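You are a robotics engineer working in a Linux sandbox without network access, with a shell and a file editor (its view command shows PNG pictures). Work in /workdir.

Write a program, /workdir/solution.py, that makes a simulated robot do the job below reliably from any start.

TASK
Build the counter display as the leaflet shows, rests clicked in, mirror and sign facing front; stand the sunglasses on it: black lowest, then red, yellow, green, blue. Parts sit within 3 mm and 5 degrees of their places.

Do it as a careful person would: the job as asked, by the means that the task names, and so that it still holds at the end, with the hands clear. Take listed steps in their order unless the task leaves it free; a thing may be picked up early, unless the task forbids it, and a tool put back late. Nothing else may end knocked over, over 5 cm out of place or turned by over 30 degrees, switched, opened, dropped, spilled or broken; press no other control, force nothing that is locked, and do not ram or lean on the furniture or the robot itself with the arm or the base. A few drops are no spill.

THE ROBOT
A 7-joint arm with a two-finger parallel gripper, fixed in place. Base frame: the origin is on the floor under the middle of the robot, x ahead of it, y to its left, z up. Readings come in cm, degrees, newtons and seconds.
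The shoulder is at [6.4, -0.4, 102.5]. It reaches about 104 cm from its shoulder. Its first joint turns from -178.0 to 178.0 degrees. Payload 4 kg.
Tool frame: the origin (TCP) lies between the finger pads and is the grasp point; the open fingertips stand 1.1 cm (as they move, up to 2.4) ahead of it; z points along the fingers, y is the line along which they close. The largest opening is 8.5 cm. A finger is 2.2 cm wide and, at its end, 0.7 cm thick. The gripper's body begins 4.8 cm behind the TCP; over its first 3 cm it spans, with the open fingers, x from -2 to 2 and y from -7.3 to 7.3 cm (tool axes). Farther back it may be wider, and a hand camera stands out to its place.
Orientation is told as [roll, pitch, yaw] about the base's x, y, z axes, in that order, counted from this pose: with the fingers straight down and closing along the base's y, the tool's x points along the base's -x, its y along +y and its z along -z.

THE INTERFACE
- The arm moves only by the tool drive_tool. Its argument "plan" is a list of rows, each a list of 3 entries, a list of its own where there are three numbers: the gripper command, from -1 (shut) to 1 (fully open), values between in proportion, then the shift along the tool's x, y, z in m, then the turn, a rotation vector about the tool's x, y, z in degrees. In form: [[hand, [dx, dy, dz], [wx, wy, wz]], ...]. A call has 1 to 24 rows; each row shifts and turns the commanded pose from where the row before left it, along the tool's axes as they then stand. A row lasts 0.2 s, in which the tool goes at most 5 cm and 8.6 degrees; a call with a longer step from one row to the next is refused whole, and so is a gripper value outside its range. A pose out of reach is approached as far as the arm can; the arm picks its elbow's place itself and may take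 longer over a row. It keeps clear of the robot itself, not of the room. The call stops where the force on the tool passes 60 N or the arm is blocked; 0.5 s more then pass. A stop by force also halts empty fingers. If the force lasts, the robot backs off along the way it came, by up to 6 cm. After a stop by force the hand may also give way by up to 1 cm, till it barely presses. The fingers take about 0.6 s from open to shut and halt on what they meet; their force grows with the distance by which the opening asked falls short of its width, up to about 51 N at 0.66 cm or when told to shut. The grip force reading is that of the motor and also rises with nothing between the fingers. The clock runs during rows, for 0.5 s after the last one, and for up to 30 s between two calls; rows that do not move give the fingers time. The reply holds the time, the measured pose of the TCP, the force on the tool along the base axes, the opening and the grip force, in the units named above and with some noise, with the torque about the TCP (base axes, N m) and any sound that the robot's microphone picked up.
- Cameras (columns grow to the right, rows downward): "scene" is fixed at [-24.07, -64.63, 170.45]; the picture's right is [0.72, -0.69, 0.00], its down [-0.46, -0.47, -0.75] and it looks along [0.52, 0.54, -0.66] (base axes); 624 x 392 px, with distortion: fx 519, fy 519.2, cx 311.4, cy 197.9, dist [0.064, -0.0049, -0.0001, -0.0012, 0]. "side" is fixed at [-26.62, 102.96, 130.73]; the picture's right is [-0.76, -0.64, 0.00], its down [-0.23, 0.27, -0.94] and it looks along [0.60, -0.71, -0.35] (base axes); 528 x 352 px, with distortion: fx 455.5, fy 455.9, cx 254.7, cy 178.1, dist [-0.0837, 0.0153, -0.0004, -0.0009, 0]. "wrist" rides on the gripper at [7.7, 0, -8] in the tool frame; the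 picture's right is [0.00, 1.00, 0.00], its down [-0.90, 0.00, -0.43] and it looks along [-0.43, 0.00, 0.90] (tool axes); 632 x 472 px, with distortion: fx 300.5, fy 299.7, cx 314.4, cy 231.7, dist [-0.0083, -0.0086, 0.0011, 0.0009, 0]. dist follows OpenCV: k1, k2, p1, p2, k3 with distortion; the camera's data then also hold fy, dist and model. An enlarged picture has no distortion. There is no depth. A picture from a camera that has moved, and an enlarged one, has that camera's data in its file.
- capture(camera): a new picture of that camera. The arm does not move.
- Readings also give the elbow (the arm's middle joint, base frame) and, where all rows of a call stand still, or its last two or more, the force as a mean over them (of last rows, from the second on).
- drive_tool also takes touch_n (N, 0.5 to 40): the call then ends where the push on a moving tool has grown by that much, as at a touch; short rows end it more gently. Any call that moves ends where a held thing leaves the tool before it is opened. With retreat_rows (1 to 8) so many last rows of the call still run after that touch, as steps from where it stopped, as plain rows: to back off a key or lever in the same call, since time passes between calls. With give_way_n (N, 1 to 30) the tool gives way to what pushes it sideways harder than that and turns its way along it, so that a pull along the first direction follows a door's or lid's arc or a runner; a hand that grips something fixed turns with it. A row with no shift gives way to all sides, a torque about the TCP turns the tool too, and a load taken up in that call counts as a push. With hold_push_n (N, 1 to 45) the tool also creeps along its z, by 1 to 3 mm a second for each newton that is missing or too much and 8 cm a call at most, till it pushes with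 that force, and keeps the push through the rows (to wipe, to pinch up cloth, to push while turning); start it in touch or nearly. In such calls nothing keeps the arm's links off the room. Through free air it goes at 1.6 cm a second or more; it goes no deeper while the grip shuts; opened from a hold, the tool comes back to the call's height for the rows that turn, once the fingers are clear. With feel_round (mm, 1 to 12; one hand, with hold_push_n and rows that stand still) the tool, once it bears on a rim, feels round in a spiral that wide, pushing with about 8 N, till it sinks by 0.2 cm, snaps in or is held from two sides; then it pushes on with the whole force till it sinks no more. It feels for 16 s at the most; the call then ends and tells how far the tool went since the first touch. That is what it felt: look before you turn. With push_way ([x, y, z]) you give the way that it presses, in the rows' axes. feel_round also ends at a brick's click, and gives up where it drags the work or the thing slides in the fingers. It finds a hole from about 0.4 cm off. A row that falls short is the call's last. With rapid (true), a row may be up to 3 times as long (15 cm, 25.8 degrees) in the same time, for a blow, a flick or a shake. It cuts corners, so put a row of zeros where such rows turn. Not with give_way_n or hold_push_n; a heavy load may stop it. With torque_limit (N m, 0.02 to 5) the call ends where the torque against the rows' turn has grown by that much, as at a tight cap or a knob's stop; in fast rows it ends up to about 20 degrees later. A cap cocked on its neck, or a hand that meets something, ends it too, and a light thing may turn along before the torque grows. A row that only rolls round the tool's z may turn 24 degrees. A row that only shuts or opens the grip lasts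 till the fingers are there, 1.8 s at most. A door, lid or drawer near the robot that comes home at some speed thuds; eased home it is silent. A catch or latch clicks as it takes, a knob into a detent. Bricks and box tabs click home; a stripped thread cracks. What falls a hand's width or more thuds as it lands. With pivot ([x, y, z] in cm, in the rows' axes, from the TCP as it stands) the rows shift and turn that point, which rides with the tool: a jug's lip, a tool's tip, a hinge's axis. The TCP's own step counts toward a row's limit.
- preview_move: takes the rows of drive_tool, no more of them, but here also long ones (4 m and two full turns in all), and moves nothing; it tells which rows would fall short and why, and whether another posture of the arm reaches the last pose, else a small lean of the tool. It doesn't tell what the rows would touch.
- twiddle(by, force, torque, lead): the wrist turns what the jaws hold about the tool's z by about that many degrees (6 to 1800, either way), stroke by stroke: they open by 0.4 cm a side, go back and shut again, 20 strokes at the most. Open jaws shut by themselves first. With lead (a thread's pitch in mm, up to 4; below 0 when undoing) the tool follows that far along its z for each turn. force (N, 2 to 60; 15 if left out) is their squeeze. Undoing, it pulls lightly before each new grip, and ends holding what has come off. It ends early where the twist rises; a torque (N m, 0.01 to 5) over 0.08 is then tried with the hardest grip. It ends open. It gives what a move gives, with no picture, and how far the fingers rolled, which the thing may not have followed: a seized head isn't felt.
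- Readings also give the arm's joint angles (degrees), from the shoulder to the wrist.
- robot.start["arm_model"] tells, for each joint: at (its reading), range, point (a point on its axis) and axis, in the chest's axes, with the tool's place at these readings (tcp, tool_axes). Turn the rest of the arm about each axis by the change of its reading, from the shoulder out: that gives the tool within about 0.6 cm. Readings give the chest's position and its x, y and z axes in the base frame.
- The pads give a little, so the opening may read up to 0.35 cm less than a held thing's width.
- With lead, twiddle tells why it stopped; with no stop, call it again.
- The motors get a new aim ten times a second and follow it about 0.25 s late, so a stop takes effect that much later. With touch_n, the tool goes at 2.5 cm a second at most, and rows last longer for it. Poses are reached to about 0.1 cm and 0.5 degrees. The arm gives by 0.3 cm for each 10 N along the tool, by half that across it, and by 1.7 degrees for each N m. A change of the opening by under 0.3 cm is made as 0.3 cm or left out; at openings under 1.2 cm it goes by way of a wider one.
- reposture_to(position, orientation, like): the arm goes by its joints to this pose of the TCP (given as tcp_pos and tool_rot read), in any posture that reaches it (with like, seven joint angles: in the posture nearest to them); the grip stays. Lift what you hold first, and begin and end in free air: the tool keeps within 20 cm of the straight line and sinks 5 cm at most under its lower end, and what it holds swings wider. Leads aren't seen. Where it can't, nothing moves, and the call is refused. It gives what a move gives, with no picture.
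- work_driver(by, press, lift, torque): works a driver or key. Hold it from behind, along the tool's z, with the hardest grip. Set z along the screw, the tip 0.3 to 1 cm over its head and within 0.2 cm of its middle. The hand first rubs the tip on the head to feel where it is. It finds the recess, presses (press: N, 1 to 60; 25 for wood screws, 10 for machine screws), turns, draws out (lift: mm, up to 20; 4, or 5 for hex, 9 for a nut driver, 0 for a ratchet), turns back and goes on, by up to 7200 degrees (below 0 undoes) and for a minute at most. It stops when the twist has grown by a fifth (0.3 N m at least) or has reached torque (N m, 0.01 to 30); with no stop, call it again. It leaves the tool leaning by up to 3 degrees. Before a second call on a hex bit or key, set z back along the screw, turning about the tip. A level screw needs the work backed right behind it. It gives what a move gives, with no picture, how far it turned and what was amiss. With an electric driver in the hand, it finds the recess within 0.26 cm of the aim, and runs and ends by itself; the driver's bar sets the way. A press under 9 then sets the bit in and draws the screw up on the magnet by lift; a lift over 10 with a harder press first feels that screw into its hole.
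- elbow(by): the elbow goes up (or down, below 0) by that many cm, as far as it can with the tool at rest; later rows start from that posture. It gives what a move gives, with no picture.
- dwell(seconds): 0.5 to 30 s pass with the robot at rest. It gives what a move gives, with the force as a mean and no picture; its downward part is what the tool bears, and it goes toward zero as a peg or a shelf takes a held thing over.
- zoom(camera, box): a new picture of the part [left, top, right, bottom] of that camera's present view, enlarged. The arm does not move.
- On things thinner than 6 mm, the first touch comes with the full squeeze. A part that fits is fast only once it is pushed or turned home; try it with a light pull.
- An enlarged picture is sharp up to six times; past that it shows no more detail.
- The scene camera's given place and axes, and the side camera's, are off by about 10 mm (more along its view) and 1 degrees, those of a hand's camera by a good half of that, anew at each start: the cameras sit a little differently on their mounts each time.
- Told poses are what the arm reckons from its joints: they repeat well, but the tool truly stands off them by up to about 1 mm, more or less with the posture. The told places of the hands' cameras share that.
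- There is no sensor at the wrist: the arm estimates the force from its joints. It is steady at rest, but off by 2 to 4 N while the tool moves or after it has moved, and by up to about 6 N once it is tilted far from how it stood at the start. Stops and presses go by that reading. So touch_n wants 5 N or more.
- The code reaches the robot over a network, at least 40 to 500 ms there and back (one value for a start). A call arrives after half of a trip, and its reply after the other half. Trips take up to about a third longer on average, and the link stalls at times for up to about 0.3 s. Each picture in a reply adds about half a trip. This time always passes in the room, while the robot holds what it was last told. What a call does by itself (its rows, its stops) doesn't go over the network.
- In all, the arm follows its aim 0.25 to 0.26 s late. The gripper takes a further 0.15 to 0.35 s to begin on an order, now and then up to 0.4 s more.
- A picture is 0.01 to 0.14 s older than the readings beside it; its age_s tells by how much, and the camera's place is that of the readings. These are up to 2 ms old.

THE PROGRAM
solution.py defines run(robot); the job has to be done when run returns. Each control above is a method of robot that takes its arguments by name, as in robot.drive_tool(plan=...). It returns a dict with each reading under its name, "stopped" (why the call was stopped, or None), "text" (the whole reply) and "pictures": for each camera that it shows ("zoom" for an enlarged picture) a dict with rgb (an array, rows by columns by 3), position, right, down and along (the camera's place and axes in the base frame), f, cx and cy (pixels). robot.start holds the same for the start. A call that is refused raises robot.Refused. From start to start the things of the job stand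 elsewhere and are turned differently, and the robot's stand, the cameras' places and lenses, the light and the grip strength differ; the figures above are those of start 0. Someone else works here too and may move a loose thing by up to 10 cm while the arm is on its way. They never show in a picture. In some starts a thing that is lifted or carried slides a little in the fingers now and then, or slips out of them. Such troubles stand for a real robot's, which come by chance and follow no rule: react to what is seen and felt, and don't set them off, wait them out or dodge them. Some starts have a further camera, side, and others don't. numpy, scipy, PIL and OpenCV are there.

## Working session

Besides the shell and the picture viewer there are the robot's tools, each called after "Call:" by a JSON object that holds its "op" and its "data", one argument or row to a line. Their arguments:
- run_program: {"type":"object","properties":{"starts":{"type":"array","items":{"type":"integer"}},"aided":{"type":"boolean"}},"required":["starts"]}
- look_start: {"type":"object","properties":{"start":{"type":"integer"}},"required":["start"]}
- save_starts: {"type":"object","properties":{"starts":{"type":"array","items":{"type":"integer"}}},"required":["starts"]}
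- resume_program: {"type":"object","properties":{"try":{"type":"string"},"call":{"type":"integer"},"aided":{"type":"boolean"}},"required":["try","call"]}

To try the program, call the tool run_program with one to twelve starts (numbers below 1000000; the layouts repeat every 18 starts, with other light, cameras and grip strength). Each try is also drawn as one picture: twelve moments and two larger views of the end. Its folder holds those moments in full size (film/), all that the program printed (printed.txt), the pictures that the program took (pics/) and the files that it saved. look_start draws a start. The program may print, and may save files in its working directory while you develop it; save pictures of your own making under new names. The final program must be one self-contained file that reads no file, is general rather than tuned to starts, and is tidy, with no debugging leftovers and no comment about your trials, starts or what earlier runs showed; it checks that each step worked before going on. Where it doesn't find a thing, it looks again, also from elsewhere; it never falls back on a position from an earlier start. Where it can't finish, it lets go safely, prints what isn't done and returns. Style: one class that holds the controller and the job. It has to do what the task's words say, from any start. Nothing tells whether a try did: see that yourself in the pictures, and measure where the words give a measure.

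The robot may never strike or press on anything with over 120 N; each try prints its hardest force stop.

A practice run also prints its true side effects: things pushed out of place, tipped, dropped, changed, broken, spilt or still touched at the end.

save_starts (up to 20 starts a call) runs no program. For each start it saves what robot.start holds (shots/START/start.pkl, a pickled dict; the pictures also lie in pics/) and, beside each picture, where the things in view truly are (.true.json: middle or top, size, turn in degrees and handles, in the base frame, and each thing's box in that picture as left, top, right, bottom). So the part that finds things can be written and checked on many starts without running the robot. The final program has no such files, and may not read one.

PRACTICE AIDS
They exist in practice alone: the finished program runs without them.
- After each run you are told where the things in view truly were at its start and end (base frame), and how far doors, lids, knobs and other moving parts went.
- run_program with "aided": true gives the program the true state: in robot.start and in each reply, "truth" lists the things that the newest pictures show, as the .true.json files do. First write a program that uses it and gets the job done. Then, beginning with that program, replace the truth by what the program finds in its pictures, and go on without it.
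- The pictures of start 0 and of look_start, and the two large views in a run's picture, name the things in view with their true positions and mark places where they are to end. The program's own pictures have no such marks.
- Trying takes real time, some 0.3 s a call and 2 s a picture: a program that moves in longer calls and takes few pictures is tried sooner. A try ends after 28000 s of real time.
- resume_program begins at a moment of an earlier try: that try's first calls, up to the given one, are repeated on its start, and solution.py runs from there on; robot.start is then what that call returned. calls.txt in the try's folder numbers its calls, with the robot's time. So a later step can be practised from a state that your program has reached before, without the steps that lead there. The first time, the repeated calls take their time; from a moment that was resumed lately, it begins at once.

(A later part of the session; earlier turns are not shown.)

```bash
cd /workdir && cp -r src src_073 && cp solution.py solution_073.py && find runs -name 'v*.pkl' -not -path 'runs/071*' -not -path 'runs/067_start82*' -delete; du -sh runs; df -h /workdir | tail -1; tail -12 solution.py
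```

```text
5.1G	runs
/dev/vda        252G  6.7G   75G   9% /
            if name == "rest" and not part.clicked:
                print(f"Not clicked in: rest {number + 1}")


def run(robot):
    builder = DisplayBuilder(robot)
    try:
        builder.build()
    except robot.Refused as refusal:
        print("The robot refused a move:", refusal)
    builder.finish()
    builder.report()
```

Call:
{"op": "run_program", "data": {
  "starts": [102,104,105,106,107,108,109,110,111,112,113,114]
}}

```text
start 102: the program ran to its end; ended at 768 s after 531 calls; force stops 0; side effects: none; picture: runs/073_start102/film.png
truly, at the start (base frame, cm): stepped side middle [50.1, 16.2, 84.3], turned -90.0 degrees; stepped side middle [50.1, -11.2, 84.3], turned -90.0 degrees; display shelf middle [34.8, 30.5, 75.6], turned -90.0 degrees; black display sunglasses middle [53.1, -22.7, 77.3], turned -90.0 degrees; display shelf middle [40.8, 30.5, 75.6], turned -90.0 degrees; red display sunglasses middle [35.1, -22.7, 77.3], turned -90.0 degrees; display shelf middle [46.8, 30.5, 75.6], turned -90.0 degrees; yellow display sunglasses middle [59.1, -22.7, 77.3], turned -90.0 degrees; display shelf middle [52.8, 30.5, 75.6], turned -90.0 degrees; green display sunglasses middle [41.1, -22.7, 77.3], turned -90.0 degrees; display shelf middle [58.8, 30.5, 75.6], turned -90.0 degrees; blue display sunglasses middle [47.1, -22.7, 77.3], turned -90.0 degrees; display mirror middle [64.8, -26.0, 80.5], turned -90.0 degrees; name sign middle [64.8, 30.5, 76.7], turned -90.0 degrees; nose rest middle [35.3, -35.5, 77.6], turned -90.0 degrees; nose rest middle [41.3, -35.5, 77.6], turned -90.0 degrees
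truly, at the end (base frame, cm): stepped side middle [51.2, 10.7, 84.7], turned -90.0 degrees; stepped side middle [51.2, -5.7, 84.7], turned -90.0 degrees; display shelf middle [40.6, 2.5, 78.8], turned -90.0 degrees; black display sunglasses middle [40.1, 2.4, 81.4], turned -90.0 degrees; display shelf middle [50.2, 2.5, 84.4], turned -90.0 degrees; red display sunglasses middle [45.0, 2.5, 84.2], turned -89.0 degrees; display shelf middle [45.4, 2.5, 81.6], turned -90.0 degrees; yellow display sunglasses middle [49.7, 2.6, 87.0], turned -90.0 degrees; display shelf middle [55.0, 2.5, 87.2], turned -90.0 degrees; green display sunglasses middle [54.6, 2.5, 89.8], turned -90.0 degrees; display shelf middle [59.8, 2.5, 90.0], turned -90.0 degrees; blue display sunglasses middle [59.3, 2.5, 92.6], turned -89.0 degrees; display mirror middle [63.2, 2.6, 95.8], turned -90.0 degrees; name sign middle [37.1, 2.5, 77.1], turned -90.0 degrees; nose rest middle [40.5, 2.5, 80.8], turned -89.0 degrees; nose rest middle [45.3, 2.5, 83.6], turned -90.0 degrees

start 104: the program ran to its end; ended at 994 s after 571 calls; force stops 0; side effects: none; picture: runs/073_start104/film.png
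truly, at the start (base frame, cm): stepped side middle [50.1, 26.2, 84.3], turned -90.0 degrees; stepped side middle [50.1, -1.2, 84.3], turned -90.0 degrees; display shelf middle [34.8, 40.5, 75.6], turned -90.0 degrees; black display sunglasses middle [53.1, -12.7, 77.3], turned -90.0 degrees; display shelf middle [40.8, 40.5, 75.6], turned -90.0 degrees; red display sunglasses middle [35.1, -12.7, 77.3], turned -90.0 degrees; display shelf middle [46.8, 40.5, 75.6], turned -90.0 degrees; yellow display sunglasses middle [59.1, -12.7, 77.3], turned -90.0 degrees; display shelf middle [52.8, 40.5, 75.6], turned -90.0 degrees; green display sunglasses middle [41.1, -12.7, 77.3], turned -90.0 degrees; display shelf middle [58.8, 40.5, 75.6], turned -90.0 degrees; blue display sunglasses middle [47.1, -12.7, 77.3], turned -90.0 degrees; display mirror middle [64.8, -16.0, 80.5], turned -90.0 degrees; name sign middle [64.8, 40.5, 76.7], turned -90.0 degrees; nose rest middle [37.1, -23.5, 75.9], turned 20.0 degrees; nose rest middle [41.3, -25.5, 77.6], turned -90.0 degrees
truly, at the end (base frame, cm): stepped side middle [51.2, 20.7, 84.7], turned -90.0 degrees; stepped side middle [51.2, 4.3, 84.7], turned -90.0 degrees; display shelf middle [40.6, 12.5, 78.8], turned -90.0 degrees; black display sunglasses middle [40.2, 12.5, 81.4], turned -90.0 degrees; display shelf middle [50.2, 12.5, 84.4], turned -90.0 degrees; red display sunglasses middle [45.0, 12.5, 84.2], turned -90.0 degrees; display shelf middle [45.4, 12.5, 81.6], turned -90.0 degrees; yellow display sunglasses middle [49.8, 12.5, 87.0], turned -90.0 degrees; display shelf middle [55.0, 12.5, 87.2], turned -90.0 degrees; green display sunglasses middle [54.6, 12.4, 89.8], turned -89.0 degrees; display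 shelf middle [59.8, 12.5, 90.0], turned -90.0 degrees; blue display sunglasses middle [59.4, 12.5, 92.6], turned -89.0 degrees; display mirror middle [63.2, 12.6, 95.8], turned -90.0 degrees; name sign middle [37.1, 12.5, 77.1], turned -90.0 degrees; nose rest middle [59.7, 12.5, 92.0], turned -90.0 degrees; nose rest middle [40.5, 12.5, 80.8], turned -90.0 degrees

start 105: the program ran to its end; ended at 933 s after 604 calls; force stops 0; side effects: none; picture: runs/073_start105/film.png
truly, at the start (base frame, cm): stepped side middle [55.1, 26.2, 84.3], turned -90.0 degrees; stepped side middle [55.1, -1.2, 84.3], turned -90.0 degrees; display shelf middle [39.8, 40.5, 75.6], turned -90.0 degrees; black display sunglasses middle [58.1, -12.7, 77.3], turned -90.0 degrees; display shelf middle [45.8, 40.5, 75.6], turned -90.0 degrees; red display sunglasses middle [40.1, -12.7, 77.3], turned -90.0 degrees; display shelf middle [51.8, 40.5, 75.6], turned -90.0 degrees; yellow display sunglasses middle [64.1, -12.7, 77.3], turned -90.0 degrees; display shelf middle [57.8, 40.5, 75.6], turned -90.0 degrees; green display sunglasses middle [46.1, -12.7, 77.3], turned -90.0 degrees; display shelf middle [63.8, 40.5, 75.6], turned -90.0 degrees; blue display sunglasses middle [52.1, -12.7, 77.3], turned -90.0 degrees; display mirror middle [69.8, -16.0, 80.5], turned -90.0 degrees; name sign middle [69.8, 40.5, 76.7], turned -90.0 degrees; nose rest middle [40.3, -25.5, 77.6], turned -90.0 degrees; nose rest middle [45.1, -23.2, 75.9], turned -49.0 degrees
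truly, at the end (base frame, cm): stepped side middle [56.2, 20.8, 84.7], turned -90.0 degrees; stepped side middle [56.2, 4.4, 84.7], turned -90.0 degrees; display shelf middle [45.6, 12.6, 78.8], turned -90.0 degrees; black display sunglasses middle [45.2, 12.5, 81.4], turned -90.0 degrees; display shelf middle [50.4, 12.6, 81.6], turned -90.0 degrees; red display sunglasses middle [50.0, 12.6, 84.2], turned -90.0 degrees; display shelf middle [55.2, 12.6, 84.4], turned -90.0 degrees; yellow display sunglasses middle [54.8, 12.6, 87.0], turned -90.0 degrees; display shelf middle [64.8, 12.5, 90.0], turned -90.0 degrees; green display sunglasses middle [59.6, 12.5, 89.8], turned -90.0 degrees; display shelf middle [60.0, 12.6, 87.2], turned -90.0 degrees; blue display sunglasses middle [64.3, 12.5, 92.6], turned -89.0 degrees; display mirror middle [68.2, 12.6, 95.8], turned -90.0 degrees; name sign middle [42.1, 12.5, 77.1], turned -90.0 degrees; nose rest middle [45.5, 12.6, 80.8], turned -90.0 degrees; nose rest middle [59.9, 12.6, 89.2], turned -90.0 degrees

start 106: the program ran to its end; ended at 995 s after 541 calls; force stops 0; side effects: none; picture: runs/073_start106/film.png
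truly, at the start (base frame, cm): stepped side middle [60.1, 26.2, 84.3], turned -90.0 degrees; stepped side middle [60.1, -1.2, 84.3], turned -90.0 degrees; display shelf middle [44.8, 40.5, 75.6], turned -90.0 degrees; black display sunglasses middle [63.1, -12.7, 77.3], turned -90.0 degrees; display shelf middle [50.8, 40.5, 75.6], turned -90.0 degrees; red display sunglasses middle [45.1, -12.7, 77.3], turned -90.0 degrees; display shelf middle [56.8, 40.5, 75.6], turned -90.0 degrees; yellow display sunglasses middle [69.1, -12.7, 77.3], turned -90.0 degrees; display shelf middle [62.8, 40.5, 75.6], turned -90.0 degrees; green display sunglasses middle [51.1, -12.7, 77.3], turned -90.0 degrees; display shelf middle [68.8, 40.5, 75.6], turned -90.0 degrees; blue display sunglasses middle [57.1, -12.7, 77.3], turned -90.0 degrees; display mirror middle [74.8, -16.0, 80.5], turned -90.0 degrees; name sign middle [74.8, 40.5, 76.7], turned -90.0 degrees; nose rest middle [45.3, -25.5, 77.6], turned -90.0 degrees; nose rest middle [51.3, -25.5, 77.6], turned -90.0 degrees
truly, at the end (base frame, cm): stepped side middle [61.3, 20.8, 84.7], turned -90.0 degrees; stepped side middle [61.3, 4.4, 84.7], turned -90.0 degrees; display shelf middle [50.7, 12.6, 78.8], turned -90.0 degrees; black display sunglasses middle [50.3, 12.5, 81.4], turned -89.0 degrees; display shelf middle [55.5, 12.5, 81.6], turned -90.0 degrees; red display sunglasses middle [55.1, 12.5, 84.2], turned -89.0 degrees; display shelf middle [60.3, 12.5, 84.4], turned -90.0 degrees; yellow display sunglasses middle [59.8, 12.4, 87.0], turned -90.0 degrees; display shelf middle [65.1, 12.5, 87.2], turned -90.0 degrees; green display sunglasses middle [64.7, 12.5, 89.8], turned -89.0 degrees; display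 shelf middle [69.8, 12.5, 90.0], turned -90.0 degrees; blue display sunglasses middle [69.4, 12.6, 92.6], turned -88.0 degrees; display mirror middle [73.3, 12.6, 95.8], turned -90.0 degrees; name sign middle [47.2, 12.5, 77.1], turned -90.0 degrees; nose rest middle [50.6, 12.6, 80.8], turned -90.0 degrees; nose rest middle [55.4, 12.5, 83.6], turned -90.0 degrees

start 107: the program ran to its end; ended at 1001 s after 602 calls; force stops 0; side effects: none; picture: runs/073_start107/film.png
truly, at the start (base frame, cm): stepped side middle [60.1, 31.2, 84.3], turned -90.0 degrees; stepped side middle [60.1, 3.8, 84.3], turned -90.0 degrees; display shelf middle [44.8, 45.5, 75.6], turned -90.0 degrees; black display sunglasses middle [63.1, -7.7, 77.3], turned -90.0 degrees; display shelf middle [50.8, 45.5, 75.6], turned -90.0 degrees; red display sunglasses middle [45.1, -7.7, 77.3], turned -90.0 degrees; display shelf middle [56.8, 45.5, 75.6], turned -90.0 degrees; yellow display sunglasses middle [69.1, -7.7, 77.3], turned -90.0 degrees; display shelf middle [62.8, 45.5, 75.6], turned -90.0 degrees; green display sunglasses middle [51.1, -7.7, 77.3], turned -90.0 degrees; display shelf middle [68.8, 45.5, 75.6], turned -90.0 degrees; blue display sunglasses middle [57.1, -7.7, 77.3], turned -90.0 degrees; display mirror middle [74.8, -11.0, 80.5], turned -90.0 degrees; name sign middle [74.8, 45.5, 76.7], turned -90.0 degrees; nose rest middle [45.3, -20.5, 77.6], turned -90.0 degrees; nose rest middle [51.3, -20.5, 77.6], turned -90.0 degrees
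truly, at the end (base frame, cm): stepped side middle [61.0, 25.8, 84.7], turned -90.0 degrees; stepped side middle [61.1, 9.4, 84.7], turned -90.0 degrees; display shelf middle [50.5, 17.5, 78.8], turned -90.0 degrees; black display sunglasses middle [50.0, 17.5, 81.4], turned -90.0 degrees; display shelf middle [55.3, 17.6, 81.6], turned -90.0 degrees; red display sunglasses middle [54.8, 17.5, 84.2], turned -89.0 degrees; display shelf middle [60.1, 17.5, 84.4], turned -90.0 degrees; yellow display sunglasses middle [59.7, 17.5, 87.0], turned -90.0 degrees; display shelf middle [64.9, 17.6, 87.2], turned -90.0 degrees; green display sunglasses middle [64.4, 17.5, 89.8], turned -89.0 degrees; display shelf middle [69.6, 17.6, 90.0], turned -90.0 degrees; blue display sunglasses middle [69.2, 17.6, 92.6], turned -89.0 degrees; display mirror middle [73.1, 17.6, 95.8], turned -90.0 degrees; name sign middle [47.0, 17.5, 77.1], turned -90.0 degrees; nose rest middle [50.4, 17.5, 80.8], turned -90.0 degrees; nose rest middle [55.2, 17.6, 83.6], turned -90.0 degrees

start 108: the program ran to its end; ended at 1193 s after 626 calls; force stops 0; side effects: none; picture: runs/073_start108/film.png
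truly, at the start (base frame, cm): stepped side middle [50.1, 21.2, 84.3], turned -90.0 degrees; stepped side middle [50.1, -6.2, 84.3], turned -90.0 degrees; display shelf middle [34.8, 35.5, 75.6], turned -90.0 degrees; black display sunglasses middle [53.1, -17.7, 77.3], turned -90.0 degrees; display shelf middle [40.8, 35.5, 75.6], turned -90.0 degrees; red display sunglasses middle [35.1, -17.7, 77.3], turned -90.0 degrees; display shelf middle [46.8, 35.5, 75.6], turned -90.0 degrees; yellow display sunglasses middle [59.1, -17.7, 77.3], turned -90.0 degrees; display shelf middle [52.8, 35.5, 75.6], turned -90.0 degrees; green display sunglasses middle [41.1, -17.7, 77.3], turned -90.0 degrees; display shelf middle [58.8, 35.5, 75.6], turned -90.0 degrees; blue display sunglasses middle [47.1, -17.7, 77.3], turned -90.0 degrees; display mirror middle [64.8, -21.0, 80.5], turned -90.0 degrees; name sign middle [64.8, 35.5, 76.7], turned -90.0 degrees; nose rest middle [35.3, -30.5, 77.6], turned -90.0 degrees; nose rest middle [41.3, -30.5, 77.6], turned -90.0 degrees
truly, at the end (base frame, cm): stepped side middle [51.2, 15.7, 84.7], turned -90.0 degrees; stepped side middle [51.2, -0.7, 84.7], turned -90.0 degrees; display shelf middle [50.3, 7.5, 84.4], turned -90.0 degrees; black display sunglasses middle [18.4, 10.9, 5.5], turned 115.0 degrees; display shelf middle [59.9, 7.5, 90.0], turned -90.0 degrees; red display sunglasses middle [35.2, -17.7, 77.3], turned -90.0 degrees; display shelf middle [40.7, 7.5, 78.8], turned -90.0 degrees; yellow display sunglasses middle [59.2, -17.7, 77.3], turned -90.0 degrees; display shelf middle [55.0, 7.5, 87.2], turned -90.0 degrees; green display sunglasses middle [41.2, -17.7, 77.3], turned -90.0 degrees; display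 shelf middle [45.5, 7.6, 81.6], turned -90.0 degrees; blue display sunglasses middle [47.2, -17.7, 77.3], turned -90.0 degrees; display mirror middle [63.2, 7.5, 95.8], turned -90.0 degrees; name sign middle [37.1, 7.5, 77.1], turned -90.0 degrees; nose rest middle [40.6, 7.5, 80.8], turned -90.0 degrees; nose rest middle [45.4, 7.6, 83.6], turned -90.0 degrees
Not in place: glasses 1
Not in place: glasses 2
Not in place: glasses 3
Not in place: glasses 4
Not in place: glasses 5

start 109: the program ran to its end; ended at 835 s after 590 calls; force stops 0; side effects: none; picture: runs/073_start109/film.png
truly, at the start (base frame, cm): stepped side middle [55.1, 26.2, 84.3], turned -90.0 degrees; stepped side middle [55.1, -1.2, 84.3], turned -90.0 degrees; display shelf middle [39.8, 40.5, 75.6], turned -90.0 degrees; black display sunglasses middle [58.1, -12.7, 77.3], turned -90.0 degrees; display shelf middle [45.8, 40.5, 75.6], turned -90.0 degrees; red display sunglasses middle [40.1, -12.7, 77.3], turned -90.0 degrees; display shelf middle [51.8, 40.5, 75.6], turned -90.0 degrees; yellow display sunglasses middle [64.1, -12.7, 77.3], turned -90.0 degrees; display shelf middle [57.8, 40.5, 75.6], turned -90.0 degrees; green display sunglasses middle [46.1, -12.7, 77.3], turned -90.0 degrees; display shelf middle [65.1, 43.6, 75.6], turned 93.0 degrees; blue display sunglasses middle [52.1, -12.7, 77.3], turned -90.0 degrees; display mirror middle [69.8, -16.0, 80.5], turned -90.0 degrees; name sign middle [69.8, 40.5, 76.7], turned -90.0 degrees; nose rest middle [40.3, -25.5, 77.6], turned -90.0 degrees; nose rest middle [46.3, -25.5, 77.6], turned -90.0 degrees
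truly, at the end (base frame, cm): stepped side middle [56.2, 20.7, 84.7], turned -90.0 degrees; stepped side middle [56.2, 4.3, 84.7], turned -90.0 degrees; display shelf middle [45.6, 12.6, 78.8], turned -90.0 degrees; black display sunglasses middle [45.2, 12.5, 81.4], turned -90.0 degrees; display shelf middle [50.4, 12.6, 81.6], turned -90.0 degrees; red display sunglasses middle [50.0, 12.5, 84.2], turned -89.0 degrees; display shelf middle [55.2, 12.5, 84.4], turned -90.0 degrees; yellow display sunglasses middle [54.7, 12.6, 87.0], turned -90.0 degrees; display shelf middle [60.0, 12.5, 87.2], turned -90.0 degrees; green display sunglasses middle [59.6, 12.5, 89.8], turned -89.0 degrees; display shelf middle [64.8, 12.5, 90.0], turned -90.0 degrees; blue display sunglasses middle [64.3, 12.5, 92.6], turned -91.0 degrees; display mirror middle [68.2, 12.5, 95.8], turned -90.0 degrees; name sign middle [42.1, 12.5, 77.1], turned -90.0 degrees; nose rest middle [45.5, 12.6, 80.8], turned -90.0 degrees; nose rest middle [50.3, 12.6, 83.6], turned -90.0 degrees

start 110: the program ran to its end; ended at 849 s after 597 calls; force stops 0; side effects: none; picture: runs/073_start110/film.png
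truly, at the start (base frame, cm): stepped side middle [50.1, 16.2, 84.3], turned -90.0 degrees; stepped side middle [50.1, -11.2, 84.3], turned -90.0 degrees; display shelf middle [34.8, 30.5, 75.6], turned -90.0 degrees; black display sunglasses middle [53.1, -22.7, 77.3], turned -90.0 degrees; display shelf middle [40.8, 30.5, 75.6], turned -90.0 degrees; red display sunglasses middle [35.1, -22.7, 77.3], turned -90.0 degrees; display shelf middle [46.8, 30.5, 75.6], turned -90.0 degrees; yellow display sunglasses middle [59.1, -22.7, 77.3], turned -90.0 degrees; display shelf middle [52.8, 30.5, 75.6], turned -90.0 degrees; green display sunglasses middle [41.1, -22.7, 77.3], turned -90.0 degrees; display shelf middle [58.8, 30.5, 75.6], turned -90.0 degrees; blue display sunglasses middle [47.1, -22.7, 77.3], turned -90.0 degrees; display mirror middle [64.8, -26.0, 80.5], turned -90.0 degrees; name sign middle [64.8, 30.5, 76.7], turned -90.0 degrees; nose rest middle [35.3, -35.5, 77.6], turned -90.0 degrees; nose rest middle [41.3, -35.5, 77.6], turned -90.0 degrees
truly, at the end (base frame, cm): stepped side middle [51.2, 10.7, 84.7], turned -90.0 degrees; stepped side middle [51.2, -5.7, 84.7], turned -90.0 degrees; display shelf middle [40.7, 2.5, 78.8], turned -90.0 degrees; black display sunglasses middle [40.2, 2.4, 81.4], turned -89.0 degrees; display shelf middle [55.0, 2.5, 87.2], turned -90.0 degrees; red display sunglasses middle [45.0, 2.5, 84.2], turned -89.0 degrees; display shelf middle [45.4, 2.5, 81.6], turned -90.0 degrees; yellow display sunglasses middle [49.8, 2.5, 87.0], turned -90.0 degrees; display shelf middle [59.8, 2.4, 90.0], turned -90.0 degrees; green display sunglasses middle [54.6, 2.5, 89.8], turned -89.0 degrees; display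 shelf middle [50.3, 2.5, 84.4], turned -90.0 degrees; blue display sunglasses middle [59.4, 2.4, 92.6], turned -88.0 degrees; display mirror middle [63.2, 2.5, 95.8], turned -90.0 degrees; name sign middle [37.1, 2.5, 77.1], turned -90.0 degrees; nose rest middle [40.6, 2.5, 80.8], turned -90.0 degrees; nose rest middle [45.3, 2.5, 83.6], turned -90.0 degrees

start 111: the program ran to its end; ended at 945 s after 547 calls; force stops 0; side effects: none; picture: runs/073_start111/film.png
truly, at the start (base frame, cm): stepped side middle [60.1, 31.2, 84.3], turned -90.0 degrees; stepped side middle [60.1, 3.8, 84.3], turned -90.0 degrees; display shelf middle [44.8, 45.5, 75.6], turned -90.0 degrees; black display sunglasses middle [63.1, -7.7, 77.3], turned -90.0 degrees; display shelf middle [50.8, 45.5, 75.6], turned -90.0 degrees; red display sunglasses middle [45.1, -7.7, 77.3], turned -90.0 degrees; display shelf middle [56.8, 45.5, 75.6], turned -90.0 degrees; yellow display sunglasses middle [69.1, -7.7, 77.3], turned -90.0 degrees; display shelf middle [62.8, 45.5, 75.6], turned -90.0 degrees; green display sunglasses middle [51.1, -7.7, 77.3], turned -90.0 degrees; display shelf middle [68.8, 45.5, 75.6], turned -90.0 degrees; blue display sunglasses middle [57.1, -7.7, 77.3], turned -90.0 degrees; display mirror middle [74.8, -11.0, 80.5], turned -90.0 degrees; name sign middle [74.8, 45.5, 76.7], turned -90.0 degrees; nose rest middle [45.3, -20.5, 77.6], turned -90.0 degrees; nose rest middle [51.3, -20.5, 77.6], turned -90.0 degrees
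truly, at the end (base frame, cm): stepped side middle [61.2, 25.8, 84.7], turned -90.0 degrees; stepped side middle [61.2, 9.4, 84.7], turned -90.0 degrees; display shelf middle [55.4, 17.6, 81.6], turned -90.0 degrees; black display sunglasses middle [50.2, 17.4, 81.4], turned -89.0 degrees; display shelf middle [50.6, 17.6, 78.8], turned -90.0 degrees; red display sunglasses middle [55.0, 17.6, 84.2], turned -89.0 degrees; display shelf middle [60.2, 17.6, 84.4], turned -90.0 degrees; yellow display sunglasses middle [59.8, 17.6, 87.0], turned -90.0 degrees; display shelf middle [65.0, 17.5, 87.2], turned -90.0 degrees; green display sunglasses middle [64.6, 17.6, 89.8], turned -89.0 degrees; display shelf middle [69.8, 17.6, 90.0], turned -90.0 degrees; blue display sunglasses middle [69.4, 17.7, 92.6], turned -89.0 degrees; display mirror middle [73.2, 17.6, 95.8], turned -90.0 degrees; name sign middle [47.1, 17.6, 77.1], turned -90.0 degrees; nose rest middle [50.5, 17.6, 80.8], turned -90.0 degrees; nose rest middle [55.3, 17.6, 83.6], turned -90.0 degrees

start 112: the program ran to its end; ended at 814 s after 564 calls; force stops 0; side effects: none; picture: runs/073_start112/film.png
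truly, at the start (base frame, cm): stepped side middle [50.1, 26.2, 84.3], turned -90.0 degrees; stepped side middle [50.1, -1.2, 84.3], turned -90.0 degrees; display shelf middle [34.8, 40.5, 75.6], turned -90.0 degrees; black display sunglasses middle [53.1, -12.7, 77.3], turned -90.0 degrees; display shelf middle [40.8, 40.5, 75.6], turned -90.0 degrees; red display sunglasses middle [35.1, -12.7, 77.3], turned -90.0 degrees; display shelf middle [46.8, 40.5, 75.6], turned -90.0 degrees; yellow display sunglasses middle [59.1, -12.7, 77.3], turned -90.0 degrees; display shelf middle [52.8, 40.5, 75.6], turned -90.0 degrees; green display sunglasses middle [41.1, -12.7, 77.3], turned -90.0 degrees; display shelf middle [58.8, 40.5, 75.6], turned -90.0 degrees; blue display sunglasses middle [47.1, -12.7, 77.3], turned -90.0 degrees; display mirror middle [64.8, -16.0, 80.5], turned -90.0 degrees; name sign middle [64.8, 40.5, 76.7], turned -90.0 degrees; nose rest middle [35.3, -25.5, 77.6], turned -90.0 degrees; nose rest middle [41.3, -25.5, 77.6], turned -90.0 degrees
truly, at the end (base frame, cm): stepped side middle [51.1, 20.8, 84.7], turned -90.0 degrees; stepped side middle [51.1, 4.3, 84.7], turned -90.0 degrees; display shelf middle [40.5, 12.6, 78.8], turned -90.0 degrees; black display sunglasses middle [40.1, 12.5, 81.4], turned -90.0 degrees; display shelf middle [50.2, 12.6, 84.4], turned -90.0 degrees; red display sunglasses middle [45.0, 12.6, 84.2], turned -90.0 degrees; display shelf middle [45.4, 12.6, 81.6], turned -90.0 degrees; yellow display sunglasses middle [49.7, 12.5, 87.0], turned -90.0 degrees; display shelf middle [55.0, 12.6, 87.2], turned -90.0 degrees; green display sunglasses middle [54.6, 12.5, 89.8], turned -89.0 degrees; display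 shelf middle [59.7, 12.6, 90.0], turned -90.0 degrees; blue display sunglasses middle [59.3, 12.5, 92.6], turned -89.0 degrees; display mirror middle [63.2, 12.5, 95.8], turned -90.0 degrees; name sign middle [37.1, 12.6, 77.1], turned -90.0 degrees; nose rest middle [40.4, 12.6, 80.8], turned -90.0 degrees; nose rest middle [45.3, 12.6, 83.6], turned -90.0 degrees

start 113: the program ran to its end; ended at 1258 s after 677 calls; force stops 0; side effects: none; picture: runs/073_start113/film.png
truly, at the start (base frame, cm): stepped side middle [60.1, 26.2, 84.3], turned -90.0 degrees; stepped side middle [60.1, -1.2, 84.3], turned -90.0 degrees; display shelf middle [44.8, 40.5, 75.6], turned -90.0 degrees; black display sunglasses middle [63.1, -12.7, 77.3], turned -90.0 degrees; display shelf middle [50.8, 40.5, 75.6], turned -90.0 degrees; red display sunglasses middle [45.1, -12.7, 77.3], turned -90.0 degrees; display shelf middle [56.8, 40.5, 75.6], turned -90.0 degrees; yellow display sunglasses middle [69.1, -12.7, 77.3], turned -90.0 degrees; display shelf middle [62.8, 40.5, 75.6], turned -90.0 degrees; green display sunglasses middle [51.1, -12.7, 77.3], turned -90.0 degrees; display shelf middle [68.8, 40.5, 75.6], turned -90.0 degrees; blue display sunglasses middle [57.1, -12.7, 77.3], turned -90.0 degrees; display mirror middle [74.8, -16.0, 80.5], turned -90.0 degrees; name sign middle [74.8, 40.5, 76.7], turned -90.0 degrees; nose rest middle [45.3, -25.5, 77.6], turned -90.0 degrees; nose rest middle [51.3, -25.5, 77.6], turned -90.0 degrees
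truly, at the end (base frame, cm): stepped side middle [61.3, 20.8, 84.7], turned -90.0 degrees; stepped side middle [61.2, 4.4, 84.7], turned -90.0 degrees; display shelf middle [60.2, 12.6, 84.4], turned -90.0 degrees; black display sunglasses middle [50.3, 12.5, 81.4], turned -90.0 degrees; display shelf middle [65.0, 12.6, 87.2], turned -90.0 degrees; red display sunglasses middle [55.1, 12.5, 84.2], turned -90.0 degrees; display shelf middle [50.7, 12.7, 78.8], turned -90.0 degrees; yellow display sunglasses middle [59.8, 12.5, 87.0], turned -90.0 degrees; display shelf middle [55.4, 12.7, 81.6], turned -90.0 degrees; green display sunglasses middle [64.6, 12.5, 89.8], turned -89.0 degrees; display shelf middle [69.8, 12.6, 90.0], turned -90.0 degrees; blue display sunglasses middle [69.3, 12.4, 92.6], turned -90.0 degrees; display mirror middle [73.2, 12.5, 95.8], turned -90.0 degrees; name sign middle [47.2, 12.7, 77.1], turned -90.0 degrees; nose rest middle [50.6, 12.7, 80.8], turned -90.0 degrees; nose rest middle [55.3, 12.7, 83.6], turned -90.0 degrees

start 114: the program ran to its end; ended at 979 s after 571 calls; force stops 0; side effects: none; picture: runs/073_start114/film.png
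truly, at the start (base frame, cm): stepped side middle [60.1, 36.2, 84.3], turned -90.0 degrees; stepped side middle [60.1, 8.8, 84.3], turned -90.0 degrees; display shelf middle [44.8, 50.5, 75.6], turned -90.0 degrees; black display sunglasses middle [63.1, -2.7, 77.3], turned -90.0 degrees; display shelf middle [50.8, 50.5, 75.6], turned -90.0 degrees; red display sunglasses middle [45.1, -2.7, 77.3], turned -90.0 degrees; display shelf middle [56.8, 50.5, 75.6], turned -90.0 degrees; yellow display sunglasses middle [69.1, -2.7, 77.3], turned -90.0 degrees; display shelf middle [62.8, 50.5, 75.6], turned -90.0 degrees; green display sunglasses middle [51.1, -2.7, 77.3], turned -90.0 degrees; display shelf middle [68.8, 50.5, 75.6], turned -90.0 degrees; blue display sunglasses middle [57.1, -2.7, 77.3], turned -90.0 degrees; display mirror middle [74.8, -6.0, 80.5], turned -90.0 degrees; name sign middle [74.8, 50.5, 76.7], turned -90.0 degrees; nose rest middle [45.3, -15.5, 77.6], turned -90.0 degrees; nose rest middle [51.3, -15.5, 77.6], turned -90.0 degrees
truly, at the end (base frame, cm): stepped side middle [61.2, 30.7, 84.7], turned -90.0 degrees; stepped side middle [61.2, 14.4, 84.7], turned -90.0 degrees; display shelf middle [50.6, 22.6, 78.8], turned -90.0 degrees; black display sunglasses middle [50.2, 22.5, 81.4], turned -90.0 degrees; display shelf middle [55.4, 22.6, 81.6], turned -90.0 degrees; red display sunglasses middle [54.9, 22.5, 84.2], turned -89.0 degrees; display shelf middle [60.2, 22.6, 84.4], turned -90.0 degrees; yellow display sunglasses middle [59.8, 22.5, 87.0], turned -90.0 degrees; display shelf middle [65.0, 22.5, 87.2], turned -90.0 degrees; green display sunglasses middle [64.6, 22.5, 89.8], turned -89.0 degrees; display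 shelf middle [69.8, 22.5, 90.0], turned -90.0 degrees; blue display sunglasses middle [69.3, 22.6, 92.6], turned -89.0 degrees; display mirror middle [73.2, 22.6, 95.8], turned -90.0 degrees; name sign middle [47.1, 22.5, 77.1], turned -90.0 degrees; nose rest middle [50.5, 22.6, 80.8], turned -90.0 degrees; nose rest middle [55.3, 22.5, 83.6], turned -89.0 degrees
```

```bash
cd /workdir; ls runs/073_start108 runs/073_start108/pics | head -20; ls runs/073_start108/pics | wc -l; sed -n 395,520p runs/073_start108/calls.txt | cut -c1-200
```

```text
runs/073_start108:
calls.txt
film
film.png
pics
printed.txt
solution.py

runs/073_start108/pics:
000_scene.json
000_scene.png
000_side.json
000_side.png
000_wrist.json
000_wrist.png
005_zoom.json
005_zoom.png
008_zoom.json
008_zoom.png
010_zoom.json
482
395 591.9 s elbow
396 592.0 s zoom
397 592.1 s zoom
398 592.2 s zoom
399 593.6 s drive_tool
400 593.8 s zoom
401 593.9 s zoom
402 594.0 s zoom
403 595.2 s drive_tool
404 596.2 s drive_tool
405 597.1 s drive_tool
406 599.3 s drive_tool
407 600.3 s drive_tool
408 601.3 s drive_tool
409 602.6 s drive_tool
410 605.5 s drive_tool
411 606.9 s drive_tool
412 609.2 s drive_tool
413 609.2 s zoom
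414 612.6 s drive_tool
415 612.6 s zoom
416 614.9 s drive_tool
417 614.9 s zoom
418 623.9 s drive_tool
419 623.9 s zoom
420 625.8 s drive_tool
421 628.7 s drive_tool
422 629.7 s drive_tool
423 630.6 s drive_tool
424 632.2 s drive_tool
425 633.4 s drive_tool
426 634.8 s drive_tool
427 640.7 s drive_tool
428 646.0 s drive_tool
429 648.4 s drive_tool
430 649.9 s elbow
431 650.0 s zoom
432 650.2 s zoom
433 650.3 s zoom
434 652.3 s drive_tool
435 652.4 s zoom
436 652.6 s zoom
437 652.7 s zoom
438 654.2 s drive_tool
439 655.2 s drive_tool
440 656.1 s drive_tool
441 658.1 s drive_tool
442 659.5 s drive_tool
443 662.4 s drive_tool
444 662.4 s zoom
445 662.6 s zoom
446 662.7 s zoom
447 667.0 s drive_tool
448 667.0 s zoom
449 670.1 s drive_tool
450 671.1 s drive_tool
451 672.0 s drive_tool
452 673.6 s drive_tool
453 674.8 s drive_tool
454 676.5 s drive_tool
455 680.1 s drive_tool
456 680.2 s zoom
457 680.6 s zoom
458 680.7 s zoom
459 682.3 s drive_tool
460 682.4 s zoom
461 682.7 s zoom
462 682.8 s zoom
463 684.2 s drive_tool
464 685.2 s drive_tool
465 686.1 s drive_tool
466 688.4 s drive_tool
467 689.4 s drive_tool
468 690.3 s drive_tool
469 691.3 s drive_tool
470 692.2 s drive_tool
471 693.2 s drive_tool
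472 694.2 s drive_tool
473 695.1 s drive_tool
474 696.1 s drive_tool
475 697.0 s drive_tool
476 698.2 s drive_tool
477 699.1 s drive_tool
478 700.1 s drive_tool
479 701.0 s drive_tool
480 702.4 s drive_tool
481 705.3 s drive_tool
482 705.4 s zoom
483 705.7 s zoom
484 705.8 s zoom
485 710.3 s drive_tool
486 710.4 s zoom
487 713.5 s drive_tool
488 714.9 s drive_tool
489 716.0 s drive_tool
490 717.6 s drive_tool
491 721.2 s drive_tool
492 721.3 s zoom
493 721.6 s zoom
494 721.7 s zoom
495 725.5 s drive_tool
496 725.5 s zoom
497 725.9 s zoom
498 726.0 s zoom
499 727.8 s drive_tool
500 730.0 s drive_tool
501 735.0 s drive_tool
502 736.5 s drive_tool
503 739.4 s drive_tool
504 739.5 s zoom
505 739.9 s zoom
506 739.9 s zoom
507 742.8 s drive_tool
508 742.8 s zoom
509 745.8 s drive_tool
510 745.9 s zoom
511 747.7 s drive_tool
512 747.7 s zoom
513 747.9 s zoom
514 747.9 s zoom
515 755.5 s drive_tool
516 758.2 s drive_tool
517 758.4 s zoom
518 761.7 s drive_tool
519 764.1 s drive_tool
520 771.5 s reposture_to
```

View /workdir/runs/073_start108/film.png

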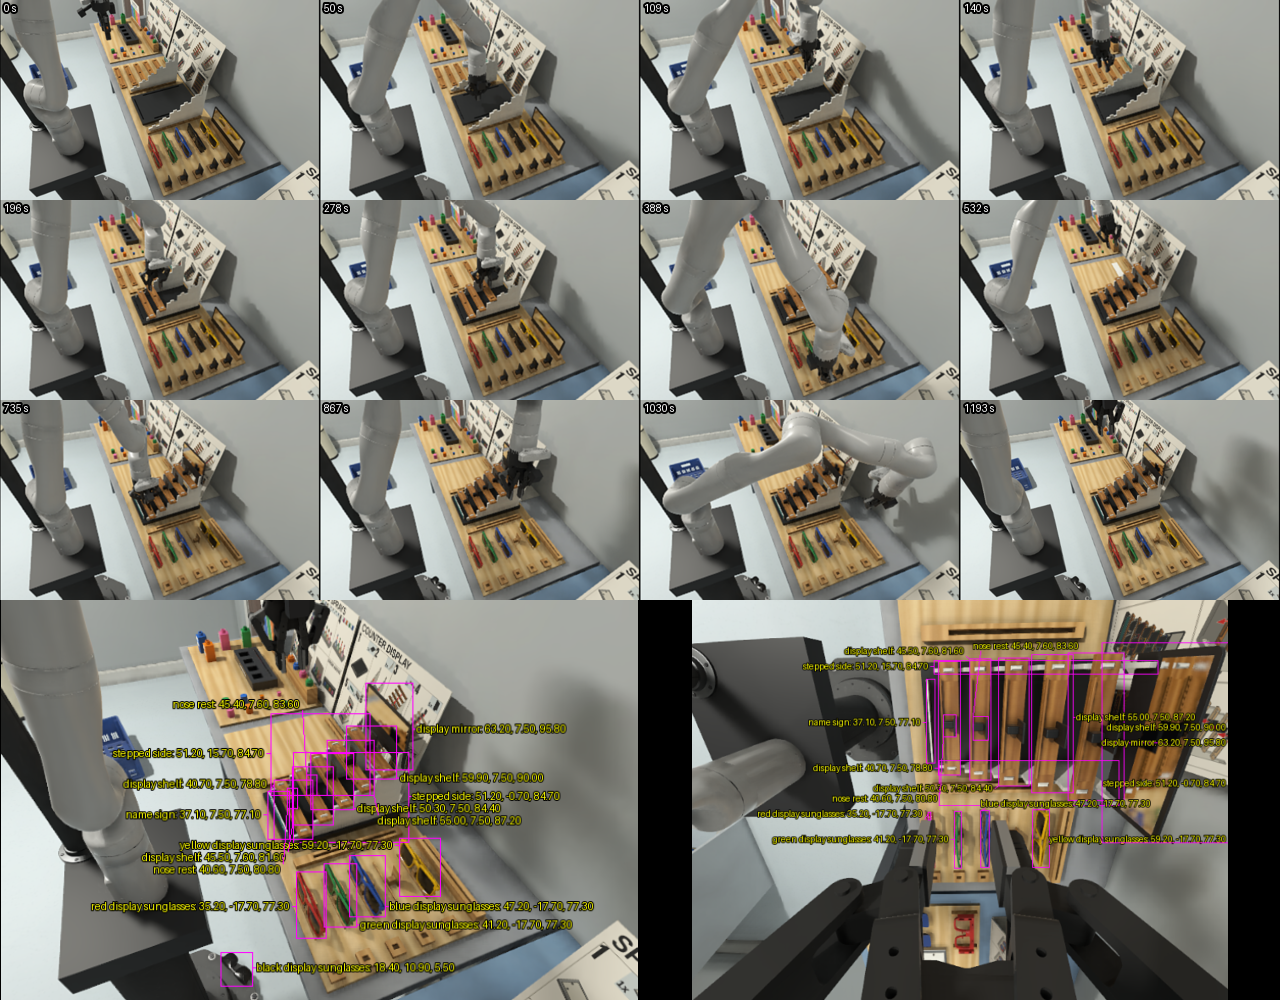

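```bash
cd /workdir && ls runs/073_start108/pics | grep png | awk -F_ '$1>=484 && $1<=520' | tr '\n' ' '; python3 - <<'EOF'
import cv2,glob,numpy as np
fs=[f for f in sorted(glob.glob('runs/073_start108/pics/*.png')) if 486<=int(f.split('/')[-1][:3])<=510]
ims=[]
for f in fs:
    im=cv2.resize(cv2.imread(f),(500,360),interpolation=cv2.INTER_AREA); cv2.putText(im,f.split('/')[-1][:3],(5,25),0,.8,(0,255,0),2); ims.append(im)
ims+= [ims[0]*0]*(-len(ims)%3)
cv2.imwrite('sheet108.png',np.vstack([np.hstack(ims[i:i+3]) for i in range(0,len(ims),3)]))
EOF
```

```text
488_zoom.png 489_zoom.png 490_zoom.png 492_zoom.png 500_zoom.png 501_zoom.png 502_zoom.png 504_zoom.png 505_zoom.png 506_zoom.png 
```

View /workdir/sheet108.png

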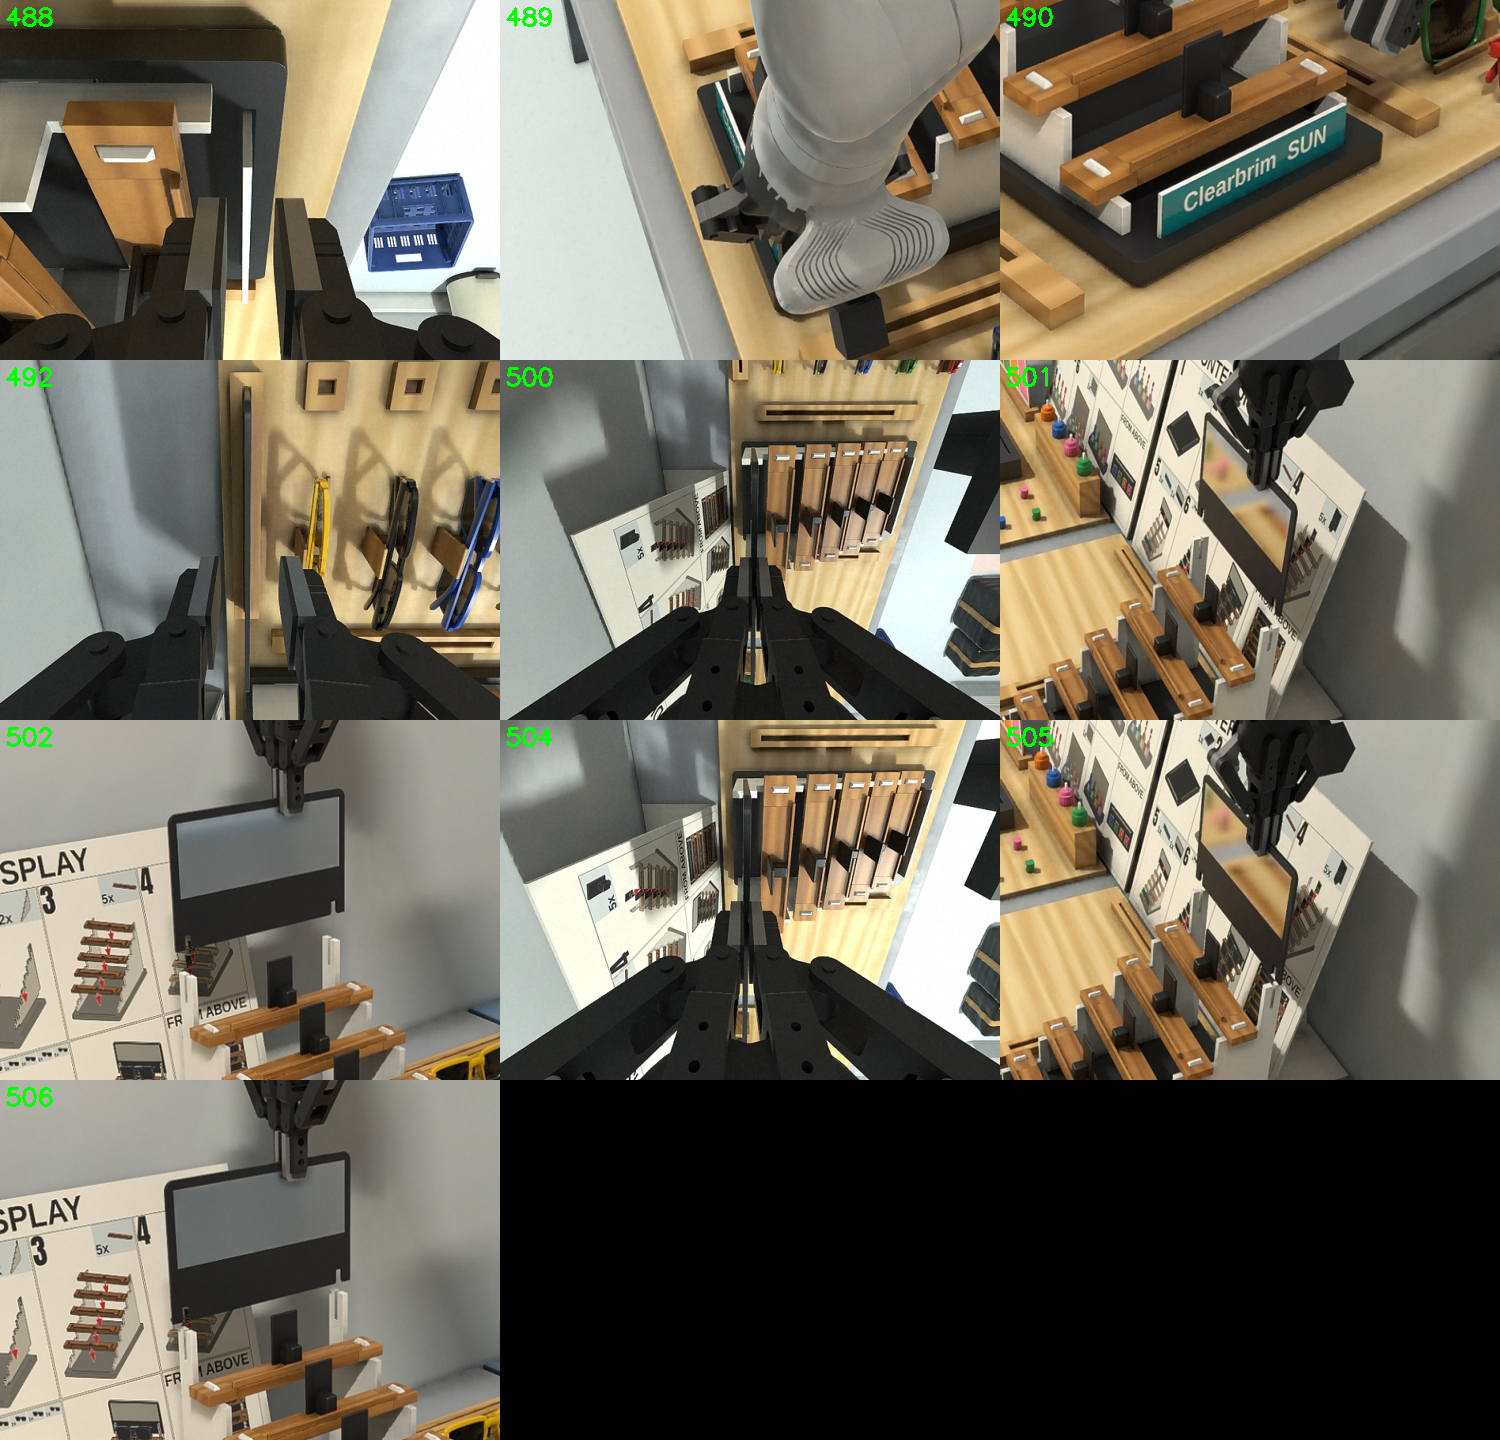

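```bash
cd /workdir && python3 - <<'EOF'
import cv2,glob,numpy as np
fs=[f for f in sorted(glob.glob('runs/073_start108/pics/*.png')) if 530<=int(f.split('/')[-1][:3])<=552]
ims=[]
for f in fs:
    im=cv2.resize(cv2.imread(f),(500,360),interpolation=cv2.INTER_AREA); cv2.putText(im,f.split('/')[-1][:3],(5,25),0,.8,(0,255,0),2); ims.append(im)
ims+= [ims[0]*0]*(-len(ims)%3)
cv2.imwrite('sheet108.png',np.vstack([np.hstack(ims[i:i+3]) for i in range(0,len(ims),3)]))
EOF
sed -n 520,640p runs/073_start108/calls.txt | awk '{printf "%s %s %s; ", $1,$2,$4}'
```

```text
520 771.5 reposture_to; 521 776.9 drive_tool; 522 780.0 drive_tool; 523 780.1 zoom; 524 785.6 drive_tool; 525 791.0 drive_tool; 526 792.7 drive_tool; 527 792.8 zoom; 528 820.4 drive_tool; 529 822.0 drive_tool; 530 822.1 zoom; 531 827.8 drive_tool; 532 829.4 drive_tool; 533 829.4 zoom; 534 831.1 drive_tool; 535 831.2 zoom; 536 866.6 drive_tool; 537 867.5 drive_tool; 538 867.6 zoom; 539 870.6 drive_tool; 540 870.7 zoom; 541 875.6 drive_tool; 542 875.6 zoom; 543 880.4 drive_tool; 544 880.4 zoom; 545 884.5 drive_tool; 546 886.2 elbow; 547 886.3 zoom; 548 889.3 drive_tool; 549 889.4 zoom; 550 922.4 drive_tool; 551 922.4 zoom; 552 925.6 drive_tool; 553 925.6 zoom; 554 928.9 drive_tool; 555 929.0 zoom; 556 962.6 drive_tool; 557 962.7 zoom; 558 965.3 drive_tool; 559 965.4 zoom; 560 967.4 drive_tool; 561 967.5 zoom; 562 973.6 drive_tool; 563 974.9 drive_tool; 564 975.0 zoom; 565 978.0 drive_tool; 566 978.1 zoom; 567 982.9 drive_tool; 568 983.0 zoom; 569 987.7 drive_tool; 570 987.8 zoom; 571 991.9 drive_tool; 572 994.1 elbow; 573 994.2 zoom; 574 997.2 drive_tool; 575 997.3 zoom; 576 1030.3 drive_tool; 577 1030.3 zoom; 578 1033.5 drive_tool; 579 1033.5 zoom; 580 1036.9 drive_tool; 581 1037.0 zoom; 582 1072.4 drive_tool; 583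 1073.8 drive_tool; 584 1073.8 zoom; 585 1076.8 drive_tool; 586 1076.9 zoom; 587 1081.8 drive_tool; 588 1081.9 zoom; 589 1086.6 drive_tool; 590 1086.6 zoom; 591 1090.7 drive_tool; 592 1090.7 zoom; 593 1093.8 drive_tool; 594 1093.8 zoom; 595 1115.3 drive_tool; 596 1116.9 drive_tool; 597 1117.0 zoom; 598 1120.0 drive_tool; 599 1120.0 zoom; 600 1124.6 drive_tool; 601 1126.7 elbow; 602 1126.8 zoom; 603 1131.6 drive_tool; 604 1131.6 zoom; 605 1135.7 drive_tool; 606 1138.7 elbow; 607 1139.7 drive_tool; 608 1139.7 zoom; 609 1142.7 drive_tool; 610 1142.8 zoom; 611 1164.2 drive_tool; 612 1165.8 drive_tool; 613 1165.8 zoom; 614 1168.9 drive_tool; 615 1168.9 zoom; 616 1173.8 drive_tool; 617 1173.8 zoom; 618 1178.5 drive_tool; 619 1179.5 drive_tool; 620 1179.6 zoom; 621 1183.6 drive_tool; 622 1186.0 elbow; 623 1186.1 zoom; 624 1189.1 drive_tool; 625 1189.2 zoom; 626 1193.0 drive_tool; 
```

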